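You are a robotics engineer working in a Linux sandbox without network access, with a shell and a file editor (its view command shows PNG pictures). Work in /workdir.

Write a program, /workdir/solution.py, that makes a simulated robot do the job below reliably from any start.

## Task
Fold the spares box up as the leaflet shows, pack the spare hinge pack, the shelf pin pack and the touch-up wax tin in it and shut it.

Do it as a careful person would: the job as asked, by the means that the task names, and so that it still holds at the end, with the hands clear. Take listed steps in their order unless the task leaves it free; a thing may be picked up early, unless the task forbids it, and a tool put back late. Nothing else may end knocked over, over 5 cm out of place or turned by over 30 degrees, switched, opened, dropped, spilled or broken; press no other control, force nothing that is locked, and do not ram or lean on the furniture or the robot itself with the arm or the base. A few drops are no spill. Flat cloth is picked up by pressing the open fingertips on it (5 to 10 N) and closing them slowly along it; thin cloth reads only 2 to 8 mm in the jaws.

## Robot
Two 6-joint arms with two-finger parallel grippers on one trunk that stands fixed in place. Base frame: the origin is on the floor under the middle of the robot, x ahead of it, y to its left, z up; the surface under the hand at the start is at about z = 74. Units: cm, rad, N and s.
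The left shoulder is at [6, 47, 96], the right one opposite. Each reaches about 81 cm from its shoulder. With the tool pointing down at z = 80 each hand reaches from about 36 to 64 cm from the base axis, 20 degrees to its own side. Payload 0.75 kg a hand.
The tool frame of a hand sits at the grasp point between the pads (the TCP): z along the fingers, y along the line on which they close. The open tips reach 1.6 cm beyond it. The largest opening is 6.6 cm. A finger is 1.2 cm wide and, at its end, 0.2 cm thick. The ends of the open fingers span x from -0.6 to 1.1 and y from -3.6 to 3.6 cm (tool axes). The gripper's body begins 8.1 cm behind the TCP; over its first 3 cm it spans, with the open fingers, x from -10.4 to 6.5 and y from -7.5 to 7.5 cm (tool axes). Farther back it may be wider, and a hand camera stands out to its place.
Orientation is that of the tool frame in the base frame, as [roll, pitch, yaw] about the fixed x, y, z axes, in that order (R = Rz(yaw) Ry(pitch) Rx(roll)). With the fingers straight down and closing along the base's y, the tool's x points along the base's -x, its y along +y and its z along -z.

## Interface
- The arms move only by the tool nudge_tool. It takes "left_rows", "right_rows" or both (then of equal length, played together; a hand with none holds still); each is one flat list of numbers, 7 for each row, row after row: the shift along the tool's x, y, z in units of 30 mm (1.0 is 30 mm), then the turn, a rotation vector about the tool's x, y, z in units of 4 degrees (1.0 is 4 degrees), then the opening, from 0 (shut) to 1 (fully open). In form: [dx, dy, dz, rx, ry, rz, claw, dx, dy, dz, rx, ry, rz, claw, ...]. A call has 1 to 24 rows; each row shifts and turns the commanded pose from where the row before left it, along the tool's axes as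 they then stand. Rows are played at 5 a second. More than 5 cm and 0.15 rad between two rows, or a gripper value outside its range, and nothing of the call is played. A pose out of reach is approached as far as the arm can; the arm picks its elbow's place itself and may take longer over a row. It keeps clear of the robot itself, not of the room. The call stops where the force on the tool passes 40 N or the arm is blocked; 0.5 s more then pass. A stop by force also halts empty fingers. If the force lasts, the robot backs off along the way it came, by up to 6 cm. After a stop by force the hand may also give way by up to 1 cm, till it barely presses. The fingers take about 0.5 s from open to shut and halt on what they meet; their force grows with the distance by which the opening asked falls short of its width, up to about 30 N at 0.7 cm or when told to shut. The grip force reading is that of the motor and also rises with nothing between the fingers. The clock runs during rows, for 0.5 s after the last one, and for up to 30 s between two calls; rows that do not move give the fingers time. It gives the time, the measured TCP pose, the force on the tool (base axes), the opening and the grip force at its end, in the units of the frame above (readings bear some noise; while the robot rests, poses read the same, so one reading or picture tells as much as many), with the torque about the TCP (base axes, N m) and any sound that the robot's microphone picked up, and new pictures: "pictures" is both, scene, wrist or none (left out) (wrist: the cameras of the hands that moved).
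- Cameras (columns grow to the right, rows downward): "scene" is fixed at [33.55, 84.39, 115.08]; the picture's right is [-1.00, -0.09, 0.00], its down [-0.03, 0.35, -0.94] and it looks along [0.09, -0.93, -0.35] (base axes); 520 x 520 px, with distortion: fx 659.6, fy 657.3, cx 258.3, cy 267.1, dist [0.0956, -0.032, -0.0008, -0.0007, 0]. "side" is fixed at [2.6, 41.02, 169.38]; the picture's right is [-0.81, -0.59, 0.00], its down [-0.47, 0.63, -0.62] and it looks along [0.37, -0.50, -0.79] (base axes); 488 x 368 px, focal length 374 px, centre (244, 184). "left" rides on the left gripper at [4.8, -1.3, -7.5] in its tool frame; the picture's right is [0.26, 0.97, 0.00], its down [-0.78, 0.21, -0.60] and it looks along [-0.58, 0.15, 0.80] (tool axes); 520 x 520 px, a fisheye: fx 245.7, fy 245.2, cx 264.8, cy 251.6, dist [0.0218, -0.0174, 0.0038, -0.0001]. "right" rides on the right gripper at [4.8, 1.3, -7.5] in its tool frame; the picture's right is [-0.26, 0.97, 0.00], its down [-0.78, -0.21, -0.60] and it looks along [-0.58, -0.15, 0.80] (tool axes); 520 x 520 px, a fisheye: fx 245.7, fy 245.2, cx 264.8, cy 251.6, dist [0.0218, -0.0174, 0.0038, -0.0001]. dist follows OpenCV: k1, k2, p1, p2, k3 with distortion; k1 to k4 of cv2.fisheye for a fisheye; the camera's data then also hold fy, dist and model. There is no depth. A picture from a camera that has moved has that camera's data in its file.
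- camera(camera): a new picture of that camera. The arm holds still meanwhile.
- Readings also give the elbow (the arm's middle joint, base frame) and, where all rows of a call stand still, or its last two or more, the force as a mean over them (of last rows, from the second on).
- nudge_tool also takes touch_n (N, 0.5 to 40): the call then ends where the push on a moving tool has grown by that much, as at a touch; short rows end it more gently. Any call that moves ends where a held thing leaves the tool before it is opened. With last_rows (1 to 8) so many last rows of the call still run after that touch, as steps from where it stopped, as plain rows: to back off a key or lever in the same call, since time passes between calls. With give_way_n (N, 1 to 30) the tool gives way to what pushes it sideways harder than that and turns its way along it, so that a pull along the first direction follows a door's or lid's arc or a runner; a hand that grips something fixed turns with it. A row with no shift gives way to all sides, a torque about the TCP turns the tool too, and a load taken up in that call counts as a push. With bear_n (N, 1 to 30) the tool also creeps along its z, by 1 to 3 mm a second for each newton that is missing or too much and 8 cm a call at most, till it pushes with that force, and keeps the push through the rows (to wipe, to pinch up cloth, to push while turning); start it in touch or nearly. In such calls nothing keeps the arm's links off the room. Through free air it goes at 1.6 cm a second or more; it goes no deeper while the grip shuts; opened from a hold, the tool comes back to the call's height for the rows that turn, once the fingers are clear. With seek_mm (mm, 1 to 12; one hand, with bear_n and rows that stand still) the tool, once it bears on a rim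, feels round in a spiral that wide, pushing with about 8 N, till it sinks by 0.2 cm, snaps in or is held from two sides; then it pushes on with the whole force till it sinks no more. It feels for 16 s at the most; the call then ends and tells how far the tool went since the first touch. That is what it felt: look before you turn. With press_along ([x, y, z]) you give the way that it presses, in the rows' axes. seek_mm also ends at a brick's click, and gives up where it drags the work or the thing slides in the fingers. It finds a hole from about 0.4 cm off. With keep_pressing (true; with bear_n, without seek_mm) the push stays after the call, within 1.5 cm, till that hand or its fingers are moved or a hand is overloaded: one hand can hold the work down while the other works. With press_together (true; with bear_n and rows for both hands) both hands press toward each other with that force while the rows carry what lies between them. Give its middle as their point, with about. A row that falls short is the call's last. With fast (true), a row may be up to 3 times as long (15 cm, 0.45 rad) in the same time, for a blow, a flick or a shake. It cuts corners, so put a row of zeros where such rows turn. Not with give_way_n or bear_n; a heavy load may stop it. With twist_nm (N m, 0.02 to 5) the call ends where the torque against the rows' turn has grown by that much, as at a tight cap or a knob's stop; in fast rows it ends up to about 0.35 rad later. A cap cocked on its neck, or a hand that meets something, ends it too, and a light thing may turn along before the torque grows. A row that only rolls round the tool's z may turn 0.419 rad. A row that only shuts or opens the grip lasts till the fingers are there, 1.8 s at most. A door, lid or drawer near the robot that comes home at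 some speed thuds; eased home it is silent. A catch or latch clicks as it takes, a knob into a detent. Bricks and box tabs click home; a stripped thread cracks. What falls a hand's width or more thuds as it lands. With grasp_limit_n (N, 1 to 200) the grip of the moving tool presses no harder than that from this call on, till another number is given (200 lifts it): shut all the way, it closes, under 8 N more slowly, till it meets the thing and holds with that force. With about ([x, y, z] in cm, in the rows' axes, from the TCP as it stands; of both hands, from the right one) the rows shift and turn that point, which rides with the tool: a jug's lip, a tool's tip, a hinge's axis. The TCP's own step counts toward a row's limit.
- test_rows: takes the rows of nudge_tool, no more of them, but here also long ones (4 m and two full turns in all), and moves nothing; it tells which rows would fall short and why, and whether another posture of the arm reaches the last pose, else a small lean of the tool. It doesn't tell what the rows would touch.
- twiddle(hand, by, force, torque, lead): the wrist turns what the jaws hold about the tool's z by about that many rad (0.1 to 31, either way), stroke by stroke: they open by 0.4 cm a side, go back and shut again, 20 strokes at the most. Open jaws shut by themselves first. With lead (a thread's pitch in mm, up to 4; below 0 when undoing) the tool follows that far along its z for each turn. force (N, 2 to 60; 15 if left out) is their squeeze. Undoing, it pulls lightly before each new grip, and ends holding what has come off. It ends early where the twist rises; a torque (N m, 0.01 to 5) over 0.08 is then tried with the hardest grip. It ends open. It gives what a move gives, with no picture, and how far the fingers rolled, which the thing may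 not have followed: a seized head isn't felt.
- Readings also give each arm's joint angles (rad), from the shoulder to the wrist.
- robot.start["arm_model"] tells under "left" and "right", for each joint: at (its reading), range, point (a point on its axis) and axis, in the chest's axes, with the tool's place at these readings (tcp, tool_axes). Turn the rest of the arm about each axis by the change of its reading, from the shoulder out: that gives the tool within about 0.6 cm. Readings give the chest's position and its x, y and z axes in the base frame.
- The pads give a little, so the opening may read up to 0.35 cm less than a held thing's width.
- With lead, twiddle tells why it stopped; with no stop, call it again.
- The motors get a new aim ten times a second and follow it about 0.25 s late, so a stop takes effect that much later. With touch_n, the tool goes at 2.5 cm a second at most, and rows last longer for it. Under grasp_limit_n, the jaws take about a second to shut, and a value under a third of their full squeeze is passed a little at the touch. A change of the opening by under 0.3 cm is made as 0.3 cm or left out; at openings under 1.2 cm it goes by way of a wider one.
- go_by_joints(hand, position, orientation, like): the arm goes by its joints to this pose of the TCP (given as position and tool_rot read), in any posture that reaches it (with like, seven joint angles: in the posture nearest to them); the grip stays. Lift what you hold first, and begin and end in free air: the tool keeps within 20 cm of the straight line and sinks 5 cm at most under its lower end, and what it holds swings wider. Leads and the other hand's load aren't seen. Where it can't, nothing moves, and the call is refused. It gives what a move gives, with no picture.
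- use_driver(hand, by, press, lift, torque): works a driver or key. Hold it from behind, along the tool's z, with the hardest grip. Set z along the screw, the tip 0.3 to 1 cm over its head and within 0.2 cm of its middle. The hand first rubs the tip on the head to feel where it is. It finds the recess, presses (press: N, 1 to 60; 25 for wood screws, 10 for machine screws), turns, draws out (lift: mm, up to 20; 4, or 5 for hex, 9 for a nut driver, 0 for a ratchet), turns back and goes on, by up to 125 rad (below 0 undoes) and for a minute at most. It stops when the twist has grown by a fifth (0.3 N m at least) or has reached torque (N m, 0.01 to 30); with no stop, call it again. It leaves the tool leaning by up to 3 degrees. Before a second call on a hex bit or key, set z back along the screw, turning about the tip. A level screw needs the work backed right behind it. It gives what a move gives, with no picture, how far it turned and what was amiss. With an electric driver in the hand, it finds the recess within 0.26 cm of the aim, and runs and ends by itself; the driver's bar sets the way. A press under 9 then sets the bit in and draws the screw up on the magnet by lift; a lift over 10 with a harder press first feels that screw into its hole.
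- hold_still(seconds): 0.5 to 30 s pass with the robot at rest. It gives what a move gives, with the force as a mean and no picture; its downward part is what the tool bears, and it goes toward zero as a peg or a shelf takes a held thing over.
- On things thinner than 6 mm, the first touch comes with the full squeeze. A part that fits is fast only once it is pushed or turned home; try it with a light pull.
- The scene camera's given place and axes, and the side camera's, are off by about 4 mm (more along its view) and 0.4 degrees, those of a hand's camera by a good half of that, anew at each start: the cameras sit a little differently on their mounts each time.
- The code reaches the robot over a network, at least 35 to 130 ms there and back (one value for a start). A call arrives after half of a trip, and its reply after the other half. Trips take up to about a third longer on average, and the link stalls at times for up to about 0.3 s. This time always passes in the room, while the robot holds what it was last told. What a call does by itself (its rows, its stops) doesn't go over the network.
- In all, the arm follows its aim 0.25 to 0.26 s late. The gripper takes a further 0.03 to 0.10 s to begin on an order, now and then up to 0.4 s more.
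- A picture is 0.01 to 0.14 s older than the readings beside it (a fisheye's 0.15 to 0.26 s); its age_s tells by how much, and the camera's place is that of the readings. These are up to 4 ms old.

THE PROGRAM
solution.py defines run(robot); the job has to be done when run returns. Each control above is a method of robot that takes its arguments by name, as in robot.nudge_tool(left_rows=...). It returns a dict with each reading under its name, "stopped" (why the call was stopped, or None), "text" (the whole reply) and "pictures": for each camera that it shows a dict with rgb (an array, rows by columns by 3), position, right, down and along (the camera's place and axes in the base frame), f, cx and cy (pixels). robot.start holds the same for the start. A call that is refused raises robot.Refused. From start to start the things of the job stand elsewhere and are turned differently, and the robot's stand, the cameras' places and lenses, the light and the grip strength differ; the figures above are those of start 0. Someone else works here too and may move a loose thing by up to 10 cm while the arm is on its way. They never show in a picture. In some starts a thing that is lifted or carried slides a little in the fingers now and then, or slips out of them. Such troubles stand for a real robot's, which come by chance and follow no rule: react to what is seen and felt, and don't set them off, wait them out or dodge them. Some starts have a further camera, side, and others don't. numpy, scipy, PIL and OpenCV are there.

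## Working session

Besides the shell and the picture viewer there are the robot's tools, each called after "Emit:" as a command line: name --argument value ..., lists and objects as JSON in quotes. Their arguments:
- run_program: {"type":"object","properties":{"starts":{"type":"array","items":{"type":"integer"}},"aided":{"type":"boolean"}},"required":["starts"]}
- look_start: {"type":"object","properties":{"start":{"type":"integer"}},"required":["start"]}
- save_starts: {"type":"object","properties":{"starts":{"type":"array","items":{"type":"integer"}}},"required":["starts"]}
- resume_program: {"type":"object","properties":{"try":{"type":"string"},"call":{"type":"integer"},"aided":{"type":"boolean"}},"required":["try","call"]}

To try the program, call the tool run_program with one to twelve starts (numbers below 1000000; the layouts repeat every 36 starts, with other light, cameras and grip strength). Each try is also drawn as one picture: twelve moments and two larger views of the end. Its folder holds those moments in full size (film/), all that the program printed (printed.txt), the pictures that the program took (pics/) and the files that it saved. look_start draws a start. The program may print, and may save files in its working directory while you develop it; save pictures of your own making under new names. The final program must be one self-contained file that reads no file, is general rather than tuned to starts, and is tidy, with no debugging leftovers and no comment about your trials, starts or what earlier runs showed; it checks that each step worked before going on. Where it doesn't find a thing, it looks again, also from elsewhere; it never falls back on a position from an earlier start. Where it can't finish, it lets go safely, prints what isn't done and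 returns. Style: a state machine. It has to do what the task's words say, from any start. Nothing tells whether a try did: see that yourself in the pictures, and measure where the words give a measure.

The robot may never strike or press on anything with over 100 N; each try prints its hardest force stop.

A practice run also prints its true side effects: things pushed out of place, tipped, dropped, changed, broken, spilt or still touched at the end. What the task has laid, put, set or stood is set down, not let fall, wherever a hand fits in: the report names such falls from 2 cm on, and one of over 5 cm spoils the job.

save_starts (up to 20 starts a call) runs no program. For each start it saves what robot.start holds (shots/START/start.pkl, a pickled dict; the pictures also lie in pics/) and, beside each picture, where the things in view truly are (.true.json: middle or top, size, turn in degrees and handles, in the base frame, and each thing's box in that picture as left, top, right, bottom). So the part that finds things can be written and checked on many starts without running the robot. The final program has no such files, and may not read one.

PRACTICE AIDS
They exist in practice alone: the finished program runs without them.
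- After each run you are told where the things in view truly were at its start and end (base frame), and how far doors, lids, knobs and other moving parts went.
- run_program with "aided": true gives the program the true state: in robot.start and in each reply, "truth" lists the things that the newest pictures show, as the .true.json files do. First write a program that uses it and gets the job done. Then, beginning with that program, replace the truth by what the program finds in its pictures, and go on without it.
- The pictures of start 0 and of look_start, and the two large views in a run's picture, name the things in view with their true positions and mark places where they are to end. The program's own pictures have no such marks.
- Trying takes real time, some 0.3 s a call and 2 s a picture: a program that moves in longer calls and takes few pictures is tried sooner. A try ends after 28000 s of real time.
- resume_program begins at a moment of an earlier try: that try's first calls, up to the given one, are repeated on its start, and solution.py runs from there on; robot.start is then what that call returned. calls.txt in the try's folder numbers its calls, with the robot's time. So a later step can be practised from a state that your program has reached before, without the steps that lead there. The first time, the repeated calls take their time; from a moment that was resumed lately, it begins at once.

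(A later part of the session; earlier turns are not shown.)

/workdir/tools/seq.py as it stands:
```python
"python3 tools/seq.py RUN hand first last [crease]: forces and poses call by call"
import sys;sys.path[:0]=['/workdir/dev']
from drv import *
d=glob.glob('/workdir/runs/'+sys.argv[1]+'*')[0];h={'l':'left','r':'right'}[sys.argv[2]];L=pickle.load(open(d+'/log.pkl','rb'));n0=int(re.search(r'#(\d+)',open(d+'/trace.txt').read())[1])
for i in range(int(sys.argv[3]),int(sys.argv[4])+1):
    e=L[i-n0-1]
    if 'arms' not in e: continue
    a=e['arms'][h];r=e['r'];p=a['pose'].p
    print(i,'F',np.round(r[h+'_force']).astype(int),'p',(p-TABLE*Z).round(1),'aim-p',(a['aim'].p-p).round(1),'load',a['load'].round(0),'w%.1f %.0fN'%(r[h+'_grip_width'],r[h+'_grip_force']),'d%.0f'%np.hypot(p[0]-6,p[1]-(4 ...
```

```bash
cd /workdir && cat src/a_arm.py
```

```text
import copy
import itertools
import re
from collections import Counter, namedtuple
from contextlib import contextmanager, suppress

import cv2
import numpy as np
from scipy.ndimage import map_coordinates, maximum_filter1d
from scipy.optimize import least_squares
from scipy.spatial import cKDTree
from scipy.spatial.transform import Rotation

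X, Y, Z = np.eye(3)


class Fault(Exception):
    """A step has not gone as planned."""


def unit(v):
    return np.asarray(v, float) / np.linalg.norm(v)


def cos(degrees):
    return np.cos(np.radians(degrees))


def sin(degrees):
    return np.sin(np.radians(degrees))


def turn(vector):
    """The rotation matrix of a rotation vector (rad)."""
    return cv2.Rodrigues(np.asarray(vector, float))[0]


def spin(axis, degrees):
    return turn(np.radians(degrees) * np.asarray(axis))


def turn_of(matrix):
    return Rotation.from_matrix(matrix).as_rotvec()


def span(first, last, step):
    """Even steps of at most `step` after `first`, up to and with `last`."""
    count = max(1, int(np.ceil(abs(last - first) / step)))
    return np.linspace(first, last, count + 1)[1:]


# ---------------------------------------------------------------------------------- arms

TIP = 1.6           # from the TCP to the fingertips
OPEN = 6.6          # widest opening
REACH = 59.         # from shoulder to wrist, with the elbow still well bent
JOINTS = [0, 1, 3, 4, 5, 6]
SOFTNESS = np.array([.003, .002, .003, .008, .008, .01])    # rad per N m
STICTION = np.array([.002, .014, .008, .003, .003, .005])   # rad by which a joint trails

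# p: the point between the fingertips, R: the tool's axes, w: the opening
Pose = namedtuple("Pose", "p R w")


def axes(fingers, camera):
    """Tool axes from the way the fingers point and the side that the camera is on."""
    z = unit(fingers)
    x = unit(camera - z * (z @ camera))
    return np.column_stack([x, np.cross(z, x), z])


def between(start, end, t):
    return Pose(start.p + t * (end.p - start.p), start.R @ turn(t * turn_of(start.R.T @ end.R)),
                start.w + t * (end.w - start.w))


def strides(start, end, step, angle):
    """How many rows of at most `step` cm and `angle` degrees lie between two poses."""
    twist = np.degrees(np.linalg.norm(turn_of(start.R.T @ end.R)))
    return max(1, int(np.ceil(max(np.linalg.norm(end.p - start.p) / step, twist / angle) - 1e-6)))


def glide(start, poses, step=2.5, angle=6.):
    """Straight legs through the poses."""
    rows = []
    for end in poses:
        count = strides(start, end, step, angle)
        rows += [between(start, end, (k + 1) / count) for k in range(count)]
        start = end
    return rows


def subdivide(tracks, step, angle):
    """Tracks of poses that are played together, less their first pose, in rows no longer than this."""
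    legs = list(zip(*(zip(track, track[1:]) for track in tracks)))
    counts = [max(strides(*leg, step, angle) for leg in together) for together in legs]
    return [[between(*together[k], (i + 1) / count) for together, count in zip(legs, counts)
             for i in range(count)] for k in range(len(tracks))]


class Arm:
    """Kinematics of one arm, and the commands that make up for its sag and friction."""

    def __init__(self, name, reading):
        model = reading["arm_model"][name]
        points = np.array(model["point"])[JOINTS] + reading["chest position"]
        hinges = np.array(model["axis"])[JOINTS]
        up = np.sign(hinges[0, 2])
        self.name = name
        self.signs = np.array([up, 1, 1, up, 1, up])
        self.limits = np.array(model["range"])[JOINTS]
        self.shoulder = points[1]
        tcp = np.array(model["tcp"]) + reading["chest position"]
        self.upper = np.linalg.norm(points[2] - points[1])
        self.fore = np.linalg.norm(points[4] - points[2])
        self.hand = np.linalg.norm(tcp - points[4]) + TIP
        rise = points[2] - points[1]
        self.crank = np.arctan2(rise @ np.cross(hinges[1], Z), rise[2]) - model["at"][1]
        self.offset = np.zeros(6)       # true joint angles less those that are read
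        self.stand = np.zeros(3)        # how far the arm truly stands from where it is said to
        self.heading = np.zeros(6)      # the way each joint last moved
        self.load = np.zeros(3)         # the force that the hand is to exert
        self.borne = np.zeros(3)        # the force that it has been exerting
        self.trim = np.zeros(3)         # added to the aim where the hand has been found to lag
        self.read(reading)
        self.command = self.reported
        self.aim = self.pose
        self.meant = self.angles        # the joint angles last aimed at

    def read(self, reading):
        self.angles = np.array(reading[self.name + "_joint angles"])[JOINTS] * self.signs
        self.width = reading[self.name + "_grip_width"]
        self.squeeze = reading[self.name + "_grip_force"]
        R = Rotation.from_euler("xyz", reading[self.name + "_tool_rot"]).as_matrix()
        self.reported = Pose(reading[self.name + "_position"] + TIP * R[:, 2], R, self.width)

    @property
    def pose(self):
        """Where the hand truly is."""
        return Pose(*self.forward(self.angles + self.offset)[:2], self.width)

    def forward(self, q):
        """Fingertip point, tool axes, and a point and the axis of every joint."""
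        frames = [np.eye(3)]
        for axis, angle in zip((Z, Y, Y, Z, Y, Z), q):
            frames.append(frames[-1] @ turn(axis * angle))
        shoulder = self.shoulder + self.stand
        elbow = shoulder + frames[2] @ turn(Y * self.crank)[:, 2] * self.upper
        wrist = elbow + frames[3][:, 2] * self.fore
        points = np.array([shoulder, shoulder, elbow, wrist, wrist, wrist])
        hinges = np.array([f[:, k] for f, k in zip(frames, (2, 1, 1, 2, 1, 2))])
        return wrist + frames[6][:, 2] * self.hand, frames[6], points, hinges

    def inverse(self, pose, margin=.02):
        """Joint angles for a pose, elbow up, or None where it is out of reach."""
        x, y, z = pose.p - self.hand * pose.R[:, 2] - self.shoulder - self.stand
        reach = np.sqrt(x * x + y * y + z * z)
        if not 20 < reach < self.upper + self.fore - .3:
            return None
        slant = np.arctan2(np.hypot(x, y), z)
        excess = (self.upper ** 2 - self.fore ** 2) / reach
        upper = slant - np.arccos((reach + excess) / (2 * self.upper)) - self.crank
        fore = slant + np.arccos((reach - excess) / (2 * self.fore))
        waist = np.arctan2(y, x)
        R = (turn(Z * waist) @ turn(Y * fore)).T @ pose.R
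        q = np.array([waist, upper, fore - upper, np.arctan2(R[1, 2], R[0, 2]),
                      np.arccos(np.clip(R[2, 2], -1, 1)), np.arctan2(R[2, 1], -R[2, 0])])
        read = (q - self.offset) * self.signs
        inside = (read > self.limits[:, 0] + margin) & (read < self.limits[:, 1] - margin)
        return q if inside.all() else None

    def solve(self, pose):
        q = self.inverse(pose)
        if q is None:
            raise Fault(f"the {self.name} hand can't reach {np.round(pose.p, 1)}")
        return q

    def easing(self, pose):
        """The turn about the fingers that keeps the wrist's roll well off its stop at a pose."""
        q = self.inverse(pose, -.2)
        return np.eye(3) if q is None else turn((np.clip(q[5], -2.82, 2.82) - q[5]) * Z)

    def reckoned(self, pose):
        """Where the robot takes the hand to be at a pose; it always allows for open jaws."""
        q = self.inverse(pose)
        if q is None:
            return pose._replace(w=OPEN)
        tip, R = self.forward(q - self.offset)[:2]
        return Pose(tip - self.stand, R, OPEN)

    def sag(self, q, force):
        """How far the joints give under the arm's weight and a force that the hand exerts."""
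        tip, R, points, hinges = self.forward(q)
        elbow, wrist = points[2], points[3]
        weights = ((1, .8, self.shoulder + .7 * (elbow - self.shoulder)),
                   (2, .32, elbow + (wrist - elbow) / 3),
                   (3, .41, wrist + (elbow - wrist) / 6),
                   (4, .12, wrist + 5 * R[:, 2]),
                   (5, .7, tip - 14.1 * R[:, 2] - R[:, 0]))
        moment = np.cross(tip - points, -force)
        for last, mass, centre in weights:
            moment[:last + 1] += np.cross(centre - points[:last + 1], -9.81 * mass * Z)
        return SOFTNESS * (moment * hinges).sum(1) / 100

    def commands(self, path):
        """For each pose of the path, the command that brings the hand there."""
        angles = [self.solve(pose._replace(p=pose.p + self.trim)) for pose in path]
        result = []
        for k, (pose, q) in enumerate(zip(path, angles)):
            self.heading = np.clip(self.heading + (q - self.meant) / .002, -1, 1)
            self.meant = q
            force = self.borne + (self.load - self.borne) * min(1, (k + 1) / 3)
            asked = q - self.offset - self.sag(q, force) + STICTION * self.heading
            tip, R = self.forward(asked)[:2]
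            result.append(Pose(tip - self.stand, R, pose.w))
        self.borne = self.load
        return result

    def rows(self, commands):
        """The commands as the flat list that nudge_tool takes."""
        numbers, last = [], self.command
        for pose in commands:
            shift = (pose.p - TIP * pose.R[:, 2]) - (last.p - TIP * last.R[:, 2])
            numbers += [*(last.R.T @ shift / 3), *(np.degrees(turn_of(last.R.T @ pose.R)) / 4),
                        np.clip(pose.w / OPEN, 0, 1)]
            last = pose
        return [float(n) for n in numbers]

    def sweep(self, start, end):
        """A straight path on which the joints turn evenly."""
        first, last = self.inverse(start), self.solve(end)
        if first is None:
            first = self.angles + self.offset
        count = max(np.abs(last - first).max() / .08, np.linalg.norm(end.p - start.p) / 2.6, 1)
        path = []
        for t in span(0, 1, 1 / count):
            tip, R = self.forward(first + t * (last - first))[:2]
            pose = Pose(start.p + t * (end.p - start.p), R, start.w + t * (end.w - start.w))
            path.append(pose._replace(p=tip) if self.inverse(pose) is None else pose)
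        return path


class Hand(Arm):
    """An arm on the rig, with the simple motions that the steps are made of."""

    def __init__(self, rig, name):
        super().__init__(name, rig.robot.start)
        self.rig = rig

    def anchor(self):
        """Sends the hand to where it is, short of full stretch, after which its commanded pose is known."""
        pose, reading = self.reported, self.rig.reading
        wrist = pose.p - self.hand * pose.R[:, 2] - self.shoulder
        pull = max(0, np.linalg.norm(wrist) - REACH - .5) * unit(wrist)
        self.rig.call("go_by_joints", hand=self.name, position=(reading[self.name + "_position"] - pull).tolist(),
                      orientation=reading[self.name + "_tool_rot"], like=reading[self.name + "_joint angles"])
        self.command, self.aim = pose._replace(p=pose.p - pull), self.pose._replace(w=self.aim.w)

    def play(self, path, **options):
        self.rig.play({self: path}, **options)

    def go(self, *poses, step=2.5, angle=6., **options):
        self.play(glide(self.aim, poses, step, angle), **options)

    def shift(self, by, **options):
        self.go(self.aim._replace(p=self.aim.p + by), **options)

    def grip(self, width, **options):
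        self.play([self.aim._replace(w=width)], **options)

    def bear(self, force):
        """Makes the hand exert this force where it is."""
        self.load = force
        self.play([self.aim] * 3, rest=0)

    def relax(self):
        self.load = self.trim = np.zeros(3)

    def settle(self, ways, within=.12, least=-.8):
        """Trims the aim till the hand is where it is meant to be, along the given ways."""
        ways = np.atleast_2d(ways)
        for _ in range(3):
            lag = np.clip(ways @ (self.aim.p - self.pose.p), least, .8)
            if np.linalg.norm(lag) < within:
                return
            self.trim = self.trim + lag @ ways
            self.play([self.aim])

    def wait(self, seconds):
        if seconds:
            self.rig.call("hold_still", seconds=seconds)


class Ghost(Hand):
    """Stands in for a hand to find out through which poses a move would take it."""

    def __init__(self, hand):
        self.shoulder, self.easing = hand.shoulder, hand.easing
        self.poses, self.pushes = [], []    # the latter lie as far beyond as it takes to exert the load
        self.aim, self.width, self.squeeze = None, 5., 10.
        self.relax()

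    @property
    def pose(self):
        return self.aim

    def play(self, path, **options):
        self.poses += path
        self.pushes += [pose._replace(p=pose.p + self.load / 8) for pose in path]
        self.aim = path[-1]

    def go(self, *poses, **options):
        self.play(list(poses))

    def settle(self, ways, within=0, least=0):
        pass

    def wait(self, seconds):
        pass


class Rig:
    """Plays paths on the robot and keeps the arms' readings."""

    def __init__(self, robot):
        self.robot, self.reading = robot, robot.start
        self.hands = [Hand(self, name) for name in ("left", "right")]
        self.clicks = 0

    def call(self, control, **arguments):
        try:
            reply = getattr(self.robot, control)(**arguments)
        except self.robot.Refused as refusal:
            raise Fault(str(refusal)) from refusal
        self.take(reply)
        return reply

    def take(self, reply):
        self.reading = reply
        for hand in self.hands:
            hand.read(reply)
        self.clicks += "".join(re.findall("heard:.*", reply["text"])).count("click")

    def play(self, paths, rest=1, carrying=False, **options):
        """Plays a path for each of one or both arms, then `rest` rows at their ends.

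        Card that slides out of the jaws ends a call; unless `carrying`, the paths then go on.
        """
        arms, length = list(paths), max(map(len, paths.values())) + rest
        aims = subdivide([[arm.aim] + path + path[-1:] * (length - len(path))
                          for arm, path in paths.items()], 3, 6.7)
        for arm, path in zip(arms, aims):
            for pose in path:
                arm.solve(pose)
        tracks = subdivide([[arm.command] + arm.commands(path) for arm, path in zip(arms, aims)]
                           + [[arm.aim] + path for arm, path in zip(arms, aims)], 4.6, 8.3)
        commands, aims = dict(zip(arms, tracks)), dict(zip(arms, tracks[len(arms):]))
        first = 0
        while first < len(tracks[0]):
            end = min(first + 24, len(tracks[0]))
            rows = {arm.name + "_rows": arm.rows(commands[arm][first:end]) for arm in arms}
            reply = self.call("nudge_tool", **rows, **options)
            for arm in arms:
                arm.command, arm.aim = commands[arm][end - 1], aims[arm][end - 1]
            trouble = reply["stopped"] or "out of reach" in reply["text"] and "a hand fell short"
            if trouble:
                slid = re.search(r"row (\d+).*left the tool", trouble)
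                for arm in paths:
                    arm.command = arm.reported._replace(w=arm.aim.w)
                if slid and not carrying:
                    end = first + int(slid[1]) - 1
                else:
                    for arm in paths:
                        arm.aim = arm.pose._replace(w=arm.aim.w)
                        arm.load = arm.borne = arm.trim = np.zeros(3)
                    raise Fault(trouble)
            first = end
```

```bash
cd /workdir && sed -n 55,66p runs/130_start175/trace.txt | cut -c1-400; python3 tools/seq.py 130_start175 r 520 537 "back wall" lid flap; python3 tools/seq.py 130_start175 l 526 537 "back wall" lid flap; grep -h "FAULT" runs/130_start17[78]/trace.txt | cut -c1-400
```

```text
#494   look r 2p q0.86 fw=90/90 @37.9,-13.8,-8 e-0.6,0.6,1
== back_wall #494 t=1082 fw=90/90 top=80/81 in=100/98 ns=90/90 nfe=90/90 nbe=87/86 fs=89/90 ffe=90/90 fbe=87/86 @37.9,-13.8,-8 e-0.6,0.6,1
#494 slide r [ 33.8 -10.    4. ]
#505   look r 1p q0.80  @33.8,-9.7,4 e-0.6,0.5,0
#505 prise l flap
#520 press r
#528 raise_back_wall l
#536 FAULT stopped in row 1 (right hand): the force on the tool passed its limit at 40 N (the readings are from after the stop); the commanded pose is now the me ['back_wall:270', 'perform:44', 'perform:230', 'raise_back_wall:282', 'take_flap:276', 'grip:269', 'play:260', 'play:376']
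== recover #536 t=1159 fw=90/90 top=80/82 in=100/97 lid=-1/3 flap=23/44 ns=91/90 nfe=90/90 nbe=87/86 fs=90/90 ffe=90/90 fbe=87/86 @33.9,-9.9,5 e-0.7,0.5,1
#547   look l 1p q0.66  @34.3,-10.1,4 e-0.4,0.4,1
#550   look l 1p q0.87 lid=-0/-0 @34.3,-10.2,4 e-0.4,0.3,1
== back_wall #550 t=1197 fw=91/90 top=80/82 in=100/97 flap=26/25? ns=90/90 nfe=90/90 nbe=86/86 fs=90/90 ffe=90/90? fbe=87/86 @34.3,-10.2,4 e-0.4,0.3,1
#514 FAULT stopped in row 1 (right hand): the force on the tool passed its limit at 40 N (the readings are from after the stop); the commanded pose is now the me ['back_wall:270', 'perform:44', 'perform:230', 'raise_back_wall:282', 'take_flap:276', 'grip:269', 'play:260', 'play:376']
#764 FAULT can't make out the flap ['lid_flaps:284', 'prise_up:157', 'look:37', 'look:216']
#559 FAULT stopped in row 1 (right hand): the force on the tool passed its limit at 40 N (the readings are from after the stop); the commanded pose is now the me ['back_wall:270', 'perform:44', 'perform:230', 'raise_back_wall:282', 'take_flap:276', 'grip:269', 'play:260', 'play:376']Traceback (most recent call last):
  File "/workdir/tools/seq.py", line 9, in <module>
    print(i,'F',np.round(r[h+'_force']).astype(int),'p',(p-TABLE*Z).round(1),'aim-p',(a['aim'].p-p).round(1),'load',a['load'].round(0),'w%.1f %.0fN'%(r[h+'_grip_width'],r[h+'_grip_force']),'d%.0f'%np.hypot(p[0]-6,p[1]-(47 if h=='left' else -47)),*['%.0f'%e['T'][n]['now'] for n in sys.argv[5:]],(r['stopped'] or '')[:18])
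                                                                                                                                                                                                                                                               ~~~~~~^^^
KeyError: 'flap'
Traceback (most recent call last):
  File "/workdir/tools/seq.py", line 9, in <module>
    print(i,'F',np.round(r[h+'_force']).astype(int),'p',(p-TABLE*Z).round(1),'aim-p',(a['aim'].p-p).round(1),'load',a['load'].round(0),'w%.1f %.0fN'%(r[h+'_grip_width'],r[h+'_grip_force']),'d%.0f'%np.hypot(p[0]-6,p[1]-(47 if h=='left' else -47)),*['%.0f'%e['T'][n]['now'] for n in sys.argv[5:]],(r['stopped'] or '')[:18])
                                                                                                                                                                                                                                                               ~~~~~~^^^
KeyError: 'flap'
```

```bash
cd /workdir && cat src/f_bench.py
```

```text
# ---------------------------------------------------------------------------------- the bench

EYE = np.array([4.8, 0, -9.1])      # about where a hand's camera is, in tool axes from the tips
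CRAMPED = 26.                       # this near its shoulder, an arm is too stiff for work on the table
SLIDE = 2.2                         # how far an item may slide down in the fingers and still be held
HOME = np.array([38., -4, 0])       # where the box is within easy reach of both hands
WALL, COVER = ("front wall", "wall top", "inner wall"), ("back wall", "lid", "flap")
WALL_GRIPS = {"front wall": (0, -8.33, ((-1, 0), (1, 0))),
              "near side": (-9.65, 0, ((0, 1), (0, -1))), "far side": (9.65, 0, ((0, 1), (0, -1)))}


class Act:
    """A move with the hand that is to make it."""

    def __init__(self, move, hand, *details):
        self.move, self.hand, self.details = move, hand, details

    def creases(self):
        """The creases that the move works."""
        if self.move in (lift_front_wall, break_wall_top, roll_wall_over, lock_wall):
            return WALL[::2]
        if self.move in (raise_back_wall, crease_lid, bring_lid_over):
            return COVER
        return [detail for detail in self.details if isinstance(detail, str)]

    def rehearse(self, box):
        ghost = Ghost(self.hand)
        self.move(box, ghost, *self.details)
        return ghost

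    def poses(self, box):
        return self.rehearse(box).poses


Plan = namedtuple("Plan", "cost carrier in_the_way")


def sample(poses):
    return poses[::max(1, len(poses) // 14)] + poses[-1:]


def leeway(hand, poses, shifts=STILL):
    """How much nearer to its platform the robot would let the hand come at these poses."""
    return PLATFORM.gap(hand_points([hand.reckoned(pose) for pose in poses]), shifts) - 1.1


def drawn_in(pose, way, x, z):
    """The pose shifted along a way to this x, and to this height."""
    return raised(pose._replace(p=pose.p + way * (x - pose.p[0]) / max(way[0], 1)), z - TABLE)


def peering(eye, target, camera):
    """The open hand with its camera at `eye`, pointing at the target."""
    R = axes(np.subtract(target, eye), camera)
    return Pose(eye - R @ EYE, R, OPEN)


class Bench:
    """What is on the table, and how to get about, look at things and find room to work."""

    def __init__(self, robot):
        self.rig = Rig(robot)
        self.tracker = Tracker(self.rig.hands)
        self.items = items()
        self.solids, self.edge, self.bare = [PLATFORM], None, None
        self.views = {}         # each hand's newest picture
        self.holders = set()    # the hands that are holding the box
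        self.packed = set()

    @property
    def box(self):
        return self.tracker.box

    @property
    def loose(self):
        return [item for item in self.items if item.centre is not None and item not in self.packed]

    def hand(self, end):
        """The hand on the side of the front wall (-1) or of the lid (1)."""
        return self.rig.hands[0 if end * self.tracker.flip > 0 else 1]

    def other(self, hand):
        return self.rig.hands[hand is self.rig.hands[0]]

    # ------------------------------------------------------------------ getting about

    def relief(self, without=None):
        """A function that gives the height of the highest thing near each of some points."""
        points = np.vstack([box.cloud() for box in self.tracker.likely_boxes()]
                           + [item.points() for item in self.items if item.centre is not None and item is not without])
        heights = np.full((200, 200), TABLE, np.float32)

        def cells(at):
            return tuple(np.clip(np.rint(at[:, :2] + (50, 100)), 0, 199).astype(int).T)

        np.maximum.at(heights, cells(points), points[:, 2])
        heights = cv2.dilate(heights, cv2.getStructuringElement(cv2.MORPH_ELLIPSE, (7, 7)))
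        return lambda at: heights[cells(at)]

    def clearance(self, hand, poses, cargo=NOTHING):
        """By how much a hand at these poses keeps off the furniture and the other hand."""
        other, points = self.other(hand), hand_points(poses, cargo)
        elbow, wrist = other.forward(other.angles + other.offset)[2][2:4]
        body = np.vstack([hand_points([other.pose]), np.linspace(elbow, wrist, 10)])
        return min(cKDTree(body).query(points)[0].min() - 3, leeway(hand, poses)[0],
                   *(solid.gap(points)[0] - .8 for solid in self.solids))

    def route(self, hand, goal, item=None, cargo=NOTHING):
        """A path through free air to above the goal, as low as the things on the table allow."""
        start, relief, headroom = hand.aim, self.relief(item), 1.2 + SLIDE * bool(item)
        ways = [[start, goal]]
        for radial, (x, z) in itertools.product((False, True), ((34, 0), (28, 0), (34, 90), (28, 98))):
            stops = [drawn_in(pose, pose.p - hand.shoulder if radial else X, x, max(z, start.p[2], goal.p[2]))
                     for pose in (start, goal)]
            ways += [[start, stops[0], stops[1], goal],
                     [start, stops[0], stops[0]._replace(R=goal.R), goal],
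                     [start, stops[1]._replace(R=start.R), stops[1], goal]]
        best = min(-.7, self.clearance(hand, [start], cargo) - .5), None
        for stops in ways:
            try:
                path = [start] + [pose for a, b in zip(stops, stops[1:]) for pose in hand.sweep(a, b)]
            except Fault:
                continue
            clouds = [hand_points([pose], cargo) for pose in path]
            heights = maximum_filter1d([pose.p[2] + (relief(cloud) + headroom - cloud[:, 2]).max()
                                        for pose, cloud in zip(path, clouds)], 3)
            path = [raised(pose, max(height, pose.p[2]) - TABLE) for pose, height in zip(path, heights)]
            if all(hand.inverse(pose) is not None for pose in path):
                clear = self.clearance(hand, path[1:], cargo)
                best = max(best, (clear, path), key=lambda way: way[0])
                if clear > 0:
                    break
        if best[1] is None:
            raise Fault(f"no free way for the {hand.name} hand to {np.round(goal.p)}")
        return best[1]

    def travel(self, hand, goal):
        if strides(hand.aim, goal, .3, 1) > 1 or hand.aim.w != goal.w:
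            hand.play(self.route(hand, goal) + [goal], rest=0)

    def park(self, hand):
        if hand not in self.holders:
            side = np.sign(hand.shoulder[1])
            self.travel(hand, Pose(np.array([30, 40 * side, 96]), axes(-Z, -X), OPEN))

    def free(self, hand):
        """Lets go of the card and draws the hand back into free air."""
        hand.relax()
        points = hand_points([hand.pose])
        with suppress(Fault):
            if (points[:, 2] - self.relief()(points)).min() < 2 or hand.width > .1 and hand.squeeze > 3:
                hand.grip(min(OPEN, hand.width + 2 * (hand.width > .1)), rest=3)
                hand.shift(7 * unit(Z - hand.aim.R[:, 2]), step=1.)
        with suppress(Fault):
            hand.anchor()

    # ------------------------------------------------------------------ looking

    def picture(self, hand):
        aim = hand.aim
        hand.play([aim], rest=2)
        if strides(hand.pose, aim, .8, 3) > 1:
            hand.anchor()
            hand.go(aim, rest=3)
        picture = self.rig.robot.camera(camera=hand.name)["pictures"][hand.name]
        self.views[hand] = View(hand, picture, hand in self.views and self.views[hand].tones)
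        return self.views[hand]

    def vantages(self, hand, target, distance, tilts):
        """Poses in free air from which the hand's camera sees the target, each with its joints' way there."""
        box, relief, now = self.box, self.relief(), hand.angles + hand.offset
        for tilt in tilts:
            for bearing in range(0, 360, 60) if tilt else [0]:
                eye = target + distance * box.way(sin(tilt) * sin(bearing), sin(tilt) * cos(bearing), cos(tilt))
                for camera in ((-1, 0), (0, 1), (0, -1), (1, 0)):
                    pose = peering(eye, target, box.way(*camera))
                    q, points = hand.inverse(pose), hand_points([pose])
                    if (q is not None and q[4] > .4 and abs(q[5]) < 2.6 and self.clearance(hand, [pose]) > 1
                            and (points[:, 2] - relief(points)).min() > 1.5):
                        yield pose, np.abs(q - now).sum()

    def tour(self, hand, ranked, count):
        """Takes pictures from the first few of these poses that differ well from each other."""
        been = []
        for pose in ranked:
            if len(been) < count and all(strides(pose, old, 8, 50) > 1 for old in been):
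                try:
                    path = self.route(hand, pose)
                except Fault:
                    continue
                been.append(pose)
                hand.play(path + [pose], rest=0)
                yield self.picture(hand)

    def knows(self, names):
        return all(self.tracker.doubt(name) < SURE for name in names)

    def look(self, hand, *names, here=True):
        """Finds the box's place and the angles of these creases, from elsewhere if need be; gives the picture."""
        if here and self.tracker.see(self.picture(hand)) and self.knows(names):
            return self.views[hand]
        box = self.box
        rim = box.rim()[0][np.isin(SHAPE.panel, [0, *map(NAMES.index, names)])]
        target = (2 * rim[-len(rim) // 3:].mean(0) + box.origin) / 3 if names else box.at(0, 0, 3)
        for hand in [hand] + [self.other(hand)] * (not self.holders):
            self.park(self.other(hand))
            for distance in (23, 33):
                options = [(self.tracker.worth(self.views[hand].imagined(pose), names) - .5 * way, pose)
                           for pose, way in self.vantages(hand, target, distance, (0, 20, 40))]
                options.sort(key=lambda option: -option[0])
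                for view in self.tour(hand, [pose for _, pose in options], 2):
                    if self.tracker.see(view, 13) and self.knows(names):
                        return view
        raise Fault("can't make out the " + (" and the ".join(names) or "box"))

    def perform(self, act):
        """Goes to where a move begins, makes sure of the box's place from there, and makes it."""
        self.park(self.other(act.hand))
        self.travel(act.hand, act.poses(self.box)[0])
        if not self.tracker.see(self.picture(act.hand)):
            self.look(act.hand, here=False)
        if self.hand_slack(act, self.box)[0] < -1.4 or not self.feasible([act], self.box, .02):
            raise Fault("the box has been moved")
        self.travel(act.hand, act.poses(self.box)[0])
        box = self.box
        self.tracker.loosen(.25 if self.holders else .5, {})
        try:
            return act.move(box, act.hand, *act.details)
        except Fault:
            self.tracker.loosen(1, dict.fromkeys(act.creases(), 20))
            raise

    @contextmanager
    def holding(self, act):
        """One hand holds the box down meanwhile."""
        self.perform(act)
        self.holders.add(act.hand)
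        yield
        lifted = act.hand.aim._replace(p=act.hand.aim.p + 9 * Z)
        if self.clearance(act.hand, [act.hand.aim, lifted]) < 1:
            self.park(self.other(act.hand))
        let_go(act.hand)
        self.holders.remove(act.hand)

    # ------------------------------------------------------------------ finding room

    def traces(self, acts, box, stops=()):
        """The points that the hands and the box pass."""
        return np.vstack([hand_points(sample(act.poses(box))) for act in acts]
                         + [place.cloud()[::2] for place in (box, *stops)])

    def box_slack(self, boxes, shifts=STILL):
        """For each shift of them, how many cm of room and table these boxes have to spare."""
        card = np.vstack([box.cloud()[::2] for box in boxes])
        feet = np.array([box.at(u, v) for box in boxes for u in (-7, 7) for v in (-8, 14)])
        return np.min([solid.gap(card, shifts) - .4 for solid in self.solids] + [self.edge.gap(feet, shifts) - 1], 0)

    def hand_slack(self, act, box, shifts=STILL):
        """For each shift of the box, how many cm of room and reach the hand has to spare in an act."""
        hand, ghost = act.hand, act.rehearse(box)
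        points = hand_points(sample(ghost.poses))
        tips = np.array([pose.p for pose in ghost.poses]) - hand.shoulder + shifts[:, None]
        wrists = tips - hand.hand * np.array([pose.R[:, 2] for pose in ghost.poses])
        return np.min([*(solid.gap(points, shifts) - 1.1 for solid in self.solids),
                       self.edge.gap(points[points[:, 2] < TABLE + .7], shifts) - 1,
                       REACH - np.linalg.norm(wrists, axis=2).max(1),
                       (np.linalg.norm(tips[..., :2], axis=2).min(1) - CRAMPED) / 4,
                       leeway(hand, sample(ghost.pushes), shifts) - .7], 0)

    def slack(self, acts, box, shifts=STILL):
        return np.min([self.box_slack([box], shifts), *(self.hand_slack(act, box, shifts) for act in acts)], 0)

    def feasible(self, acts, box, margin=.08):
        """Whether the joints' ranges allow these acts, with a margin (rad)."""
        for act in acts:
            angles = [act.hand.inverse(pose, margin) for pose in act.poses(box)]
            if any(q is None or q[4] < .12 + margin for q in angles) or np.abs(np.diff(angles, axis=0)).max() > 4:
                return False
        return True

    def in_the_way(self, acts, box, stops=()):
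        points = self.traces(acts, box, stops)
        return {item for item in self.loose if item.solid().gap(points)[0] < 1.2}

    def carriers(self, place):
        """The acts that might take the box to a place."""
        box = self.box
        walls = [name for name in WALL_GRIPS if 75 < box[name] < 105]
        if "front wall" in walls:
            walls = ["front wall"]
        for along, lean, end, name in itertools.product((0, 5), (0, 20), (-1, 1), walls):
            u, v, cameras = WALL_GRIPS[name]
            for camera in cameras:
                yield Act(slide, self.hand(end), place, u - along * (not u), v + end * along * (not v), camera, lean)
        if box["front wall"] < 15 and place[2] == box.place[2]:
            for v, lean in ((6, 12), (6, 28), (0, 20), (12, 20), (-6, 20), (18, 20)):
                for end in (-1, 1):
                    yield Act(drag, self.hand(end), place, end, v, lean)

    def carrier(self, place, stops):
        """The act that has the most room for taking the box to a place, and how many cm it lacks."""
        box, best = self.box, (None, 1.1)
        squeeze = max(0, min(0, self.box_slack([box])[0]) - self.box_slack(stops)[0])
        for act in self.carriers(place):
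            lack = max(squeeze, -self.hand_slack(act, box)[0])
            if lack < best[1] and self.feasible([act], box):
                best = act, lack
            if best[1] < .2:
                break
        return best

    def plan(self, acts, bother=2):
        """The cheapest way to get room for these acts: where to take the box and what to put aside.

        The more `bother` it is to move the box, the less room will do.
        """
        box = self.box
        best = Plan(np.inf, None, set())
        spare = self.slack(acts, box)[0]
        if spare > -.8 - bother / 120 and self.feasible(acts, box):
            blocking = self.in_the_way(acts, box)
            best = Plan(8 * len(blocking) + 40 * max(0, -spare), None, blocking)
            if best.cost == 0:
                return best
        turnable = any(75 < box[name] < 105 for name in WALL_GRIPS)
        home = HOME * (1, box.flip, 1)
        shifts = np.array([(x, y, 0) for x in np.arange(27, 52, .75) for y in np.arange(-28, 22, 2.)]) - home
        options = []
        for yaw in [box.place[2], *range(-36, 37, 4)] if turnable else box.place[2:]:
            turned = box.moved(home + (0, 0, yaw))
            places, spare = turned.place + shifts, self.slack(acts, turned, shifts)
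            points = self.traces(acts, turned)
            costs = (bother + 4 * np.maximum(0, 1.5 - spare) + 40 * np.maximum(0, -spare)
                     + sum(8 * (item.solid().gap(points, shifts) < 2) for item in self.loose)
                     + .1 * np.linalg.norm((places - box.place) * (1, 1, .3), axis=1)
                     + .15 * np.linalg.norm((places - home) * (1, 1, .5), axis=1))
            options += [(cost, place) for cost, place, fits in zip(costs, places, spare > -.8) if fits]
        options.sort(key=lambda option: option[0])
        unturned = [(cost, place) for cost, place in options[120:] if place[2] == box.place[2]]
        for cost, place in options[:120:2] + unturned[:20:2]:
            if cost < best.cost and self.feasible(acts, box.moved(place)):
                stops = waypoints(box, place)[::-3]
                carrier, lack = self.carrier(place, stops)
                if carrier:
                    there = self.in_the_way(acts, box.moved(place))
                    underway = self.in_the_way([carrier], box, stops)
                    best = min(best, Plan(cost + 10 * lack + 8 * len(underway - there), carrier, there | underway),
                               key=lambda plan: plan.cost)
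        return best

    def arrange(self, *acts, then=()):
        """Makes room for these acts, and for those that follow if it can, by moving the box and the items."""
        if not acts:
            return
        for bother in (2, 2, 8, 20, 40, 60):
            plan = self.plan(acts + then, bother)
            if then and plan.cost > 40:
                plan = min(plan, self.plan(acts, bother), key=lambda option: option.cost)
            if plan.cost == np.inf:
                raise Fault("no room to work")
            for item in plan.in_the_way:
                self.put_aside(item)
            if not plan.carrier:
                return
            self.perform(plan.carrier)
            self.tracker.mean[PLACE] = plan.carrier.details[0]
            self.tracker.forget(PLACE, [2, 2, 6])
            self.look(plan.carrier.hand)
        raise Fault("the box won't go where there is room")

    # ------------------------------------------------------------------ the loose things

    def sweep_table(self, hand):
        """Pictures of the table from high up: the middle, the back, the front and the hand's own end."""
        side = np.sign(hand.shoulder[1])
        self.park(self.other(hand))
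        for eye, target in (((33, 8, 114), (39, 0)), ((35, 12, 114), (58, 0)), ((33, 14, 112), (24, 4)),
                            ((34, 38, 114), (37, 42)), ((38, 38, 114), (62, 38))):
            self.travel(hand, peering(np.array(eye) * (1, side, 1), (target[0], target[1] * side, TABLE), -X))
            yield self.picture(hand)

    def sight(self, item, view, within=.15):
        """Whether the picture shows the item well enough to grasp it."""
        self.tracker.place_camera(view)
        item.error = np.inf
        item.spot(view)
        return item.error < within

    def locate(self, item):
        """Finds an item: where it was last seen, else all over the table."""
        for within in (.15, .25, .35):
            if item.centre is not None:
                hand = self.nearest(item)
                self.park(self.other(hand))
                for distance in (24, 34):
                    options = sorted(self.vantages(hand, item.centre, distance, (0, 20, 38)),
                                     key=lambda option: option[1] + 5 * option[0].R[2, 2])
                    before = item.centre
                    views = self.tour(hand, [pose for pose, _ in options], 2)
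                    if any(self.sight(item, view, within) for view in views):
                        return
                if item.error < np.inf and np.linalg.norm(item.centre - before) > 3:
                    continue
            item.error = np.inf
            for hand in self.rig.hands:
                for view in self.sweep_table(hand):
                    item.spot(view)
        raise Fault("can't find the " + item.name)

    def nearest(self, item):
        return min(self.rig.hands, key=lambda hand: np.linalg.norm(hand.shoulder - item.centre))

    def grasps(self, item, hand):
        """The most upright poses in which the hand can take the item across its width, the best first."""
        others = [other.solid() for other in self.loose if other is not item]
        card = cKDTree(self.box.cloud())
        yaws = item.yaw + np.arange(0, 360, 30 if item.round else 180)
        for lean, roll in sorted(itertools.product(range(0, 41, 8), (0, 6, 12)), key=lambda t: t[0] + 2.5 * t[1]):
            centre = item.centre + (max(.6, item.lying[2] - 2.2) + .6 * sin(lean) + 2.3 * sin(roll)) * Z
            found = []
            for yaw, ahead, aside in itertools.product(yaws, {lean, -lean}, {roll, -roll}):
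                along, across, _ = spin(Z, yaw).T
                pose = Pose(centre, axes(along * sin(ahead) + across * sin(aside) - Z * cos(lean), along), OPEN)
                points, q = hand_points([pose]), hand.inverse(pose)
                if (q is not None and abs(q[5]) < 2.8 and self.clearance(hand, [pose]) > 0
                        and np.linalg.norm(pose.p - hand.hand * pose.R[:, 2] - hand.shoulder) < REACH + .5):
                    room = min(card.query(points)[0].min() - .5, *(s.gap(points)[0] for s in others), 1)
                    found.append((abs(q[5]) - 4 * room, pose))
            if found:
                return [pose for _, pose in sorted(found, key=lambda option: option[0])]
        raise Fault("can't reach the " + item.name)

    def approach(self, item, hand):
        """Brings the hand right above an item, looks at it from there and gives the pose for grasping it."""
        for _ in range(4):
            self.park(self.other(hand))
            aimed, before = self.grasps(item, hand)[0], item.centre
            self.travel(hand, drawn_back(aimed, 9))
            if not self.sight(item, self.picture(hand)):
                self.locate(item)
            if np.linalg.norm(item.centre - before) < 1.5:
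                self.park(self.other(hand))
                self.travel(hand, drawn_back(aimed, 9))
                return min(self.grasps(item, hand), key=lambda pose: strides(pose, aimed, 1, 1))
        raise Fault(f"the {item.name} won't keep still")

    def pick(self, item, hand):
        """Takes hold of an item, after a last look with the fingers about to pass it."""
        doubted = None
        for _ in range(4):
            grasp = self.approach(item, hand)
            hand.go(drawn_back(grasp, item.lying[2] + 1))
            hand.settle(grasp.R[:, :2].T, .2)
            view = self.picture(hand)
            self.tracker.place_camera(view)
            if item.stays(view) or doubted is not None and np.linalg.norm(item.centre - doubted) < .7:
                break
            doubted = item.centre
            hand.go(drawn_back(grasp, 9))
        else:
            raise Fault(f"the {item.name} won't keep still")
        hand.go(grasp, step=.8)
        if hand.pose.p[2] > grasp.p[2] + 1:
            raise Fault("a finger has landed on the " + item.name)
        hand.grip(0, rest=4, grasp_limit_n=20)
        hand.relax()
        if not -.8 < hand.width - item.lying[1] < .5:
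            raise Fault("missed the " + item.name)

    def carry(self, item, hand, goal):
        """Carries the held item low over the table and sets it down with the hand at `goal`.

        The grip is eased for the last of the way, so that an item that has slid down can slide back.
        """
        start, width = hand.aim, hand.width
        cargo = (item.points() - start.p) @ start.R
        path = self.route(hand, goal, item, cargo)
        try:
            hand.play(path + glide(path[-1], [goal._replace(p=goal.p + SLIDE * Z)], 1.2), carrying=True)
            hand.settle((X, Y), .2)
            hand.grip(0, rest=3, grasp_limit_n=5)
            hand.go(goal, step=.3, carrying=True)
        finally:
            shift = goal.R @ start.R.T
            item.centre = (hand.pose.p + shift @ (item.centre - start.p)) * (1, 1, 0) + TABLE * Z
            item.yaw += np.degrees(turn_of(shift)[2])
        if hand.width < width - 1:
            raise Fault("lost the " + item.name)
        hand.grip(min(OPEN, width + 1), rest=3)
        hand.relax()
        hand.shift(-8 * goal.R[:, 2], step=1.2, rest=0)

    @contextmanager
    def in_hand(self, item, hand):
        """Picks an item up, and puts it back if it can't be set down as planned."""
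        self.pick(item, hand)
        origin = hand.aim
        try:
            yield
        except Fault:
            if hand.squeeze > 3 and hand.width > item.lying[1] - 1:
                self.carry(item, hand, origin)
            raise

    def put_aside(self, item):
        """Sets an item down on bare table, out of the way of the box and within easy reach."""
        self.locate(item)
        hand = self.nearest(item)
        with self.in_hand(item, hand):
            self.carry(item, hand, self.free_spot(item, hand))

    def free_spot(self, item, hand):
        start = hand.aim
        taken = cKDTree(np.vstack([self.box.cloud(), *(o.points() for o in self.loose if o is not item)]))
        ring = np.array([(7 * cos(a), 7 * sin(a), 0) for a in range(0, 360, 30)])
        spots = [np.array([x, y * np.sign(hand.shoulder[1]), TABLE])
                 for x in range(30, 56, 3) for y in range(24, 60, 3)]
        spots = [spot for spot in spots if (self.bare.query(spot + ring)[0] < 1).mean() > .85
                 and taken.query(spot)[0] > 9.5 and all(solid.gap(spot + ring + 6 * Z)[0] > 3 for solid in self.solids)]
        spots.sort(key=lambda spot: .15 * np.linalg.norm(spot - item.centre) - min(abs(spot[1]), 50))
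        along = unit(start.R[:, 0] * (1, 1, 0))
        level = axes(start.R[:, 2] - np.cross(Z, along) * (np.cross(Z, along) @ start.R[:, 2]), along)
        for spot in spots:
            goal = Pose(spot + (start.p - item.centre), level, 0)
            if hand.inverse(goal) is not None and self.clearance(hand, [goal]) > 0:
                return goal
        raise Fault("nowhere to put the " + item.name)
```

```bash
cd /workdir && python3 tools/seq.py 130_start175 r 518 538;echo; python3 tools/seq.py 130_start175 l 526 538; echo; python3 tools/seq.py 130_start177 r 500 516; echo;  python3 tools/seq.py 130_start178 r 545 561; sed -n 528,538p runs/130_start175/calls.txt | cut -c1-200
```

```text
518 F [-1  1  1] p [ 29.5 -40.1  22. ] aim-p [0.5 0.1 0. ] load [0. 0. 0.] w6.6 0N d25 
519 F [0 1 0] p [ 29.5 -40.1  22. ] aim-p [0.5 0.1 0. ] load [0. 0. 0.] w6.6 0N d25 
521 F [-1  1  0] p [ 29.5 -40.1  22. ] aim-p [0.5 0.1 0. ] load [0. 0. 0.] w6.6 0N d25 
522 F [-6 -5  3] p [ 33.5 -11.9   8.1] aim-p [ 0.5 -0.2  0.4] load [0. 0. 0.] w0.0 19N d45 
523 F [-5 -5  3] p [ 33.5 -11.8   8.2] aim-p [ 0.4 -0.2  0.4] load [0. 0. 0.] w0.0 18N d45 
525 F [4 3 1] p [ 33.5 -11.8   8.2] aim-p [ 0.4 -0.3  0.4] load [0. 0. 0.] w0.0 18N d45 
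526 F [-1 -2  4] p [ 33.2 -12.1   1. ] aim-p [0.7 0.  0.6] load [0. 0. 0.] w0.0 18N d44 
527 F [-6 -4  8] p [ 33.3 -12.    0.5] aim-p [ 0.7 -0.2  0.1] load [0. 0. 0.] w0.0 18N d44 
528 F [-6 -5 22] p [ 33.4 -11.9   0.4] aim-p [ 0.6 -0.2  0.1] load [ -0.  -0. -18.] w0.0 18N d44 
529 F [-5 -4 20] p [ 33.4 -11.9   0.4] aim-p [ 0.5 -0.2  0.1] load [ -0.  -0. -18.] w0.0 18N d45 
530 F [-5 -5 21] p [ 33.4 -11.9   0.4] aim-p [ 0.5 -0.2  0.1] load [ -0.  -0. -18.] w0.0 18N d45 
532 F [-5 -5 21] p [ 33.4 -11.9   0.4] aim-p [ 0.5 -0.2  0.1] load [ -0.  -0. -18.] w0.0 18N d45 
533 F [-5 -4 21] p [ 33.4 -11.9   0.4] aim-p [ 0.5 -0.2  0.1] load [ -0.  -0. -18.] w0.0 18N d45 
534 F [-3 -4 20] p [ 33.5 -11.9   0.5] aim-p [ 0.4 -0.2  0.1] load [ -0.  -0. -18.] w0.0 18N d45 
535 F [-4 -4 20] p [ 33.4 -11.9   0.5] aim-p [ 0.5 -0.2  0.1] load [ -0.  -0. -18.] w0.0 18N d45 
536 F [-1 -1  1] p [ 33.4 -11.9   0.5] aim-p [ 0.5 -0.2  0.1] load [ -0.  -0. -18.] w0.0 0N d45 stopped in row 1 (
537 F [-1 -1  1] p [ 33.4 -11.9   0.5] aim-p [ 0.5 -0.2  0.1] load [ -0.  -0. -18.] w0.0 0N d45 
538 F [ 0 -1  1] p [ 33.4 -11.9   0.5] aim-p [ 0.5 -0.2  0.1] load [ -0.  -0. -18.] w0.0 0N d45 

526 F [ 1 -2 -3] p [30.2 39.8 22.8] aim-p [-0.2  0.2 -0.8] load [0. 0. 0.] w6.5 0N d25 
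527 F [ 2  0 -3] p [30.2 39.7 22.9] aim-p [-0.2  0.3 -0.9] load [0. 0. 0.] w6.5 0N d25 
528 F [ 2  0 -3] p [30.2 39.7 22.9] aim-p [-0.2  0.3 -0.9] load [0. 0. 0.] w6.5 0N d25 
529 F [2 0 3] p [31.  25.5  7.3] aim-p [-0.   0.3 -0.3] load [0. 0. 0.] w6.5 0N d33 
530 F [2 1 3] p [31.  25.5  7.3] aim-p [ 0.   0.2 -0.3] load [0. 0. 0.] w6.5 0N d33 
532 F [ 6 -2 -3] p [30.9 25.7  7.2] aim-p [-0.   0.2 -0.3] load [0. 0. 0.] w6.5 0N d33 
533 F [-6  3  4] p [31.4 21.9  2.8] aim-p [-0.1  0.2 -0.4] load [0. 0. 0.] w6.5 0N d36 
534 F [-5  2  3] p [31.6 22.   2.7] aim-p [-0.3  0.2 -0.3] load [0. 0. 0.] w1.5 0N d36 
535 F [-5  3  5] p [31.6 21.4  2.1] aim-p [-0.3  0.2 -0.4] load [0. 0. 0.] w1.5 0N d36 
536 F [2 0 0] p [31.6 21.2  2.2] aim-p [0. 0. 0.] load [0. 0. 0.] w0.2 23N d36 stopped in row 1 (
537 F [-1  0 -7] p [31.9 21.1  2.6] aim-p [-0.3  0.1 -0.4] load [0. 0. 0.] w2.2 0N d37 
538 F [ 7 -4 -6] p [31.5 23.5  9.1] aim-p [-0.1  0.1 -0.4] load [0. 0. 0.] w2.2 0N d35 

500 F [-6 -7  3] p [38.8 -6.9  7.9] aim-p [-0.2  0.1  0.7] load [0. 0. 0.] w0.0 19N d52 
502 F [ 7  6 -3] p [38.7 -7.   7.8] aim-p [-0.2  0.2  0.8] load [0. 0. 0.] w0.0 19N d52 
503 F [0 0 4] p [38.3 -7.2  0.6] aim-p [0.2 0.4 0.9] load [0. 0. 0.] w0.0 18N d51 
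504 F [-7 -8 13] p [38.5 -6.9  0.4] aim-p [-0.   0.1  0.1] load [0. 0. 0.] w0.0 19N d52 
505 F [-6 -6 20] p [38.6 -6.9  0.4] aim-p [-0.1  0.1  0.2] load [ -0.  -0. -18.] w0.0 19N d52 
506 F [-6 -6 21] p [38.6 -6.9  0.4] aim-p [-0.1  0.1  0.1] load [ -0.  -0. -18.] w0.0 19N d52 
507 F [-6 -6 21] p [38.6 -6.9  0.4] aim-p [-0.1  0.1  0.1] load [ -0.  -0. -18.] w0.0 19N d52 
509 F [-4 -5 20] p [38.6 -6.9  0.4] aim-p [-0.1  0.1  0.1] load [ -0.  -0. -18.] w0.0 19N d52 
510 F [-6 -5 21] p [38.6 -6.8  0.5] aim-p [-0.1  0.   0.1] load [ -0.  -0. -18.] w0.0 19N d52 
511 F [-4 -4 20] p [38.6 -6.8  0.5] aim-p [-0.1  0.   0.1] load [ -0.  -0. -18.] w0.0 18N d52 
512 F [-4 -5 21] p [38.6 -6.8  0.5] aim-p [-0.1  0.   0.1] load [ -0.  -0. -18.] w0.0 19N d52 
513 F [-4 -5 20] p [38.6 -6.9  0.5] aim-p [-0.1  0.   0.1] load [ -0.  -0. -18.] w0.0 19N d52 
514 F [-1 -1  0] p [38.6 -6.9  0.5] aim-p [-0.1  0.1  0.1] load [ -0.  -0. -18.] w0.0 0N d52 stopped in row 1 (
515 F [-2 -2  0] p [38.7 -6.8  0.5] aim-p [-0.1  0.   0. ] load [ -0.  -0. -18.] w0.0 0N d52 
516 F [-1 -1 -1] p [38.7 -6.8  0.5] aim-p [-0.1  0.   0. ] load [ -0.  -0. -18.] w0.0 0N d52 

545 F [-7 -6  3] p [41.1 -8.5  8. ] aim-p [-0.1 -0.2  0.5] load [0. 0. 0.] w0.0 26N d52 
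546 F [-6 -5  2] p [41.2 -8.5  7.9] aim-p [-0.2 -0.3  0.6] load [0. 0. 0.] w0.0 26N d52 
548 F [10  6 -2] p [41.1 -8.6  7.9] aim-p [-0.2 -0.2  0.7] load [0. 0. 0.] w0.0 26N d52 
549 F [2 2 3] p [40.9 -8.6  1.2] aim-p [ 0.1 -0.2  0.3] load [0. 0. 0.] w0.0 26N d52 
550 F [-9 -9 10] p [40.8 -8.5  0.5] aim-p [ 0.1 -0.3  0. ] load [0. 0. 0.] w0.0 26N d52 
551 F [ 0 -2 20] p [40.9 -8.5  0.4] aim-p [ 0.1 -0.3  0.1] load [ -0.  -0. -18.] w0.0 26N d52 
552 F [-2 -3 20] p [40.9 -8.5  0.4] aim-p [ 0.  -0.3  0.1] load [ -0.  -0. -18.] w0.0 26N d52 
553 F [-3 -3 20] p [40.9 -8.5  0.4] aim-p [ 0.  -0.3  0.1] load [ -0.  -0. -18.] w0.0 26N d52 
555 F [-2 -3 20] p [40.9 -8.5  0.4] aim-p [ 0.  -0.3  0.1] load [ -0.  -0. -18.] w0.0 26N d52 
556 F [-3 -4 20] p [40.9 -8.5  0.4] aim-p [ 0.  -0.3  0.1] load [ -0.  -0. -18.] w0.0 26N d52 
557 F [-3 -3 21] p [40.9 -8.5  0.4] aim-p [ 0.  -0.3  0.1] load [ -0.  -0. -18.] w0.0 26N d52 
558 F [-2 -2 21] p [40.9 -8.5  0.4] aim-p [ 0.  -0.3  0.1] load [ -0.  -0. -18.] w0.0 26N d52 
559 F [-3 -3  1] p [40.8 -8.5  0.4] aim-p [ 0.1 -0.3  0.1] load [ -0.  -0. -18.] w0.0 0N d52 stopped in row 1 (
560 F [-1 -1  0] p [40.9 -8.5  0.4] aim-p [ 0.1 -0.3  0.1] load [ -0.  -0. -18.] w0.0 0N d52 
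561 F [-2 -2  0] p [40.9 -8.5  0.4] aim-p [ 0.1 -0.3  0.1] load [ -0.  -0. -18.] w0.0 0N d52 
528 1145.1 s nudge_tool
529 1149.7 s nudge_tool
530 1150.9 s nudge_tool
531 1151.0 s camera
532 1152.2 s nudge_tool
533 1154.6 s nudge_tool
534 1156.4 s nudge_tool
535 1157.8 s nudge_tool
536 1158.7 s nudge_tool
537 1160.1 s nudge_tool
538 1162.3 s nudge_tool
```

```bash
cd /workdir && for r in 098 105 109 120 125 130; do echo "== $r"; grep -H "FAULT stopped" runs/${r}_start*/trace.txt | sed -E "s/.*_start([0-9]+)\/trace.txt:(#[0-9]+) FAULT stopped in (row [0-9]+ \([a-z]+)[^0-9]*([0-9]+ N).*\[(.*)\]/\1 \2 \3 \4 \5/; s/'perform:[0-9]+', //g; s/, 'play:[0-9]+'//g; s/'//g" | cut -c1-170; done
```

```text
== 098
100 #266 row 13 (right 40 N crease_inner_wall:191, prise_up:150, prise:96
106 #599 row 8 (right 40 N front_wall:240, roll_wall_over:227, shift:266, go:263
96 #78 row 9 (right 40 N survey:112, calibrate:78, go:263
99 #767 row 4 (left 40 N lid_flaps:275, prise_up:150, prise:98
== 105
111 #543 row 7 (right 62 N front_wall:249, lock_wall:240, go:263
runs/105_start115/trace.txt:#751 FAULT stopped in row 5 (right hand): the held thing left the tool; the commanded pose is now the measured one [pack:309, stow:297, carry:
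== 109
135 #225 row 7 (right 40 N sides:183, prise_up:150, prise:99
142 #572 row 1 (right 40 N back_wall:267, raise_back_wall:277, take_flap:271, grip:269
== 120
145 #635 row 13 (left 40 N back_wall:268, prise_up:150, prise:99
146 #768 row 13 (left 40 N lid_flaps:284, prise_up:150, prise:99
148 #246 row 13 (right 40 N crease_inner_wall:194, prise_up:150, prise:99
150 #466 row 2 (right 48 N front_wall:243, roll_wall_over:224, go:263
154 #254 row 6 (right 40 N crease_inner_wall:194, prise_up:150, prise:96
155 #653 row 9 (left 40 N lid_flaps:284, prise_up:150, prise:96
== 125
156 #178 row 10 (right 40 N sides:183, prise_up:150, prise:102
157 #524 row 6 (right 46 N front_wall:252, lock_wall:246, go:263
157 #566 row 6 (right 41 N front_wall:252, lock_wall:246, go:263
157 #620 row 6 (right 50 N front_wall:252, lock_wall:246, go:263
157 #780 row 12 (right 47 N front_wall:243, roll_wall_over:220, go:263
runs/125_start160/trace.txt:#796 FAULT stopped in row 8 (right hand): the held thing left the tool; the commanded pose is now the measured one [pack:318, stow:306, carry:
163 #526 row 1 (right 40 N back_wall:270, raise_back_wall:280, take_flap:274, grip:269
== 130
168 #185 row 4 (right 40 N sides:183, prise_up:150, prise:109
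172 #221 row 9 (right 40 N sides:183, prise_up:150, prise:95, go:263
173 #257 row 4 (right 49 N crease_inner_wall:194, prise_up:150, prise:109
175 #107 row 4 (right 40 N sides:183, prise_up:150, prise:109
175 #536 row 1 (right 40 N back_wall:270, raise_back_wall:282, take_flap:276, grip:269
177 #514 row 1 (right 40 N back_wall:270, raise_back_wall:282, take_flap:276, grip:269
178 #559 row 1 (right 40 N back_wall:270, raise_back_wall:282, take_flap:276, grip:269
```

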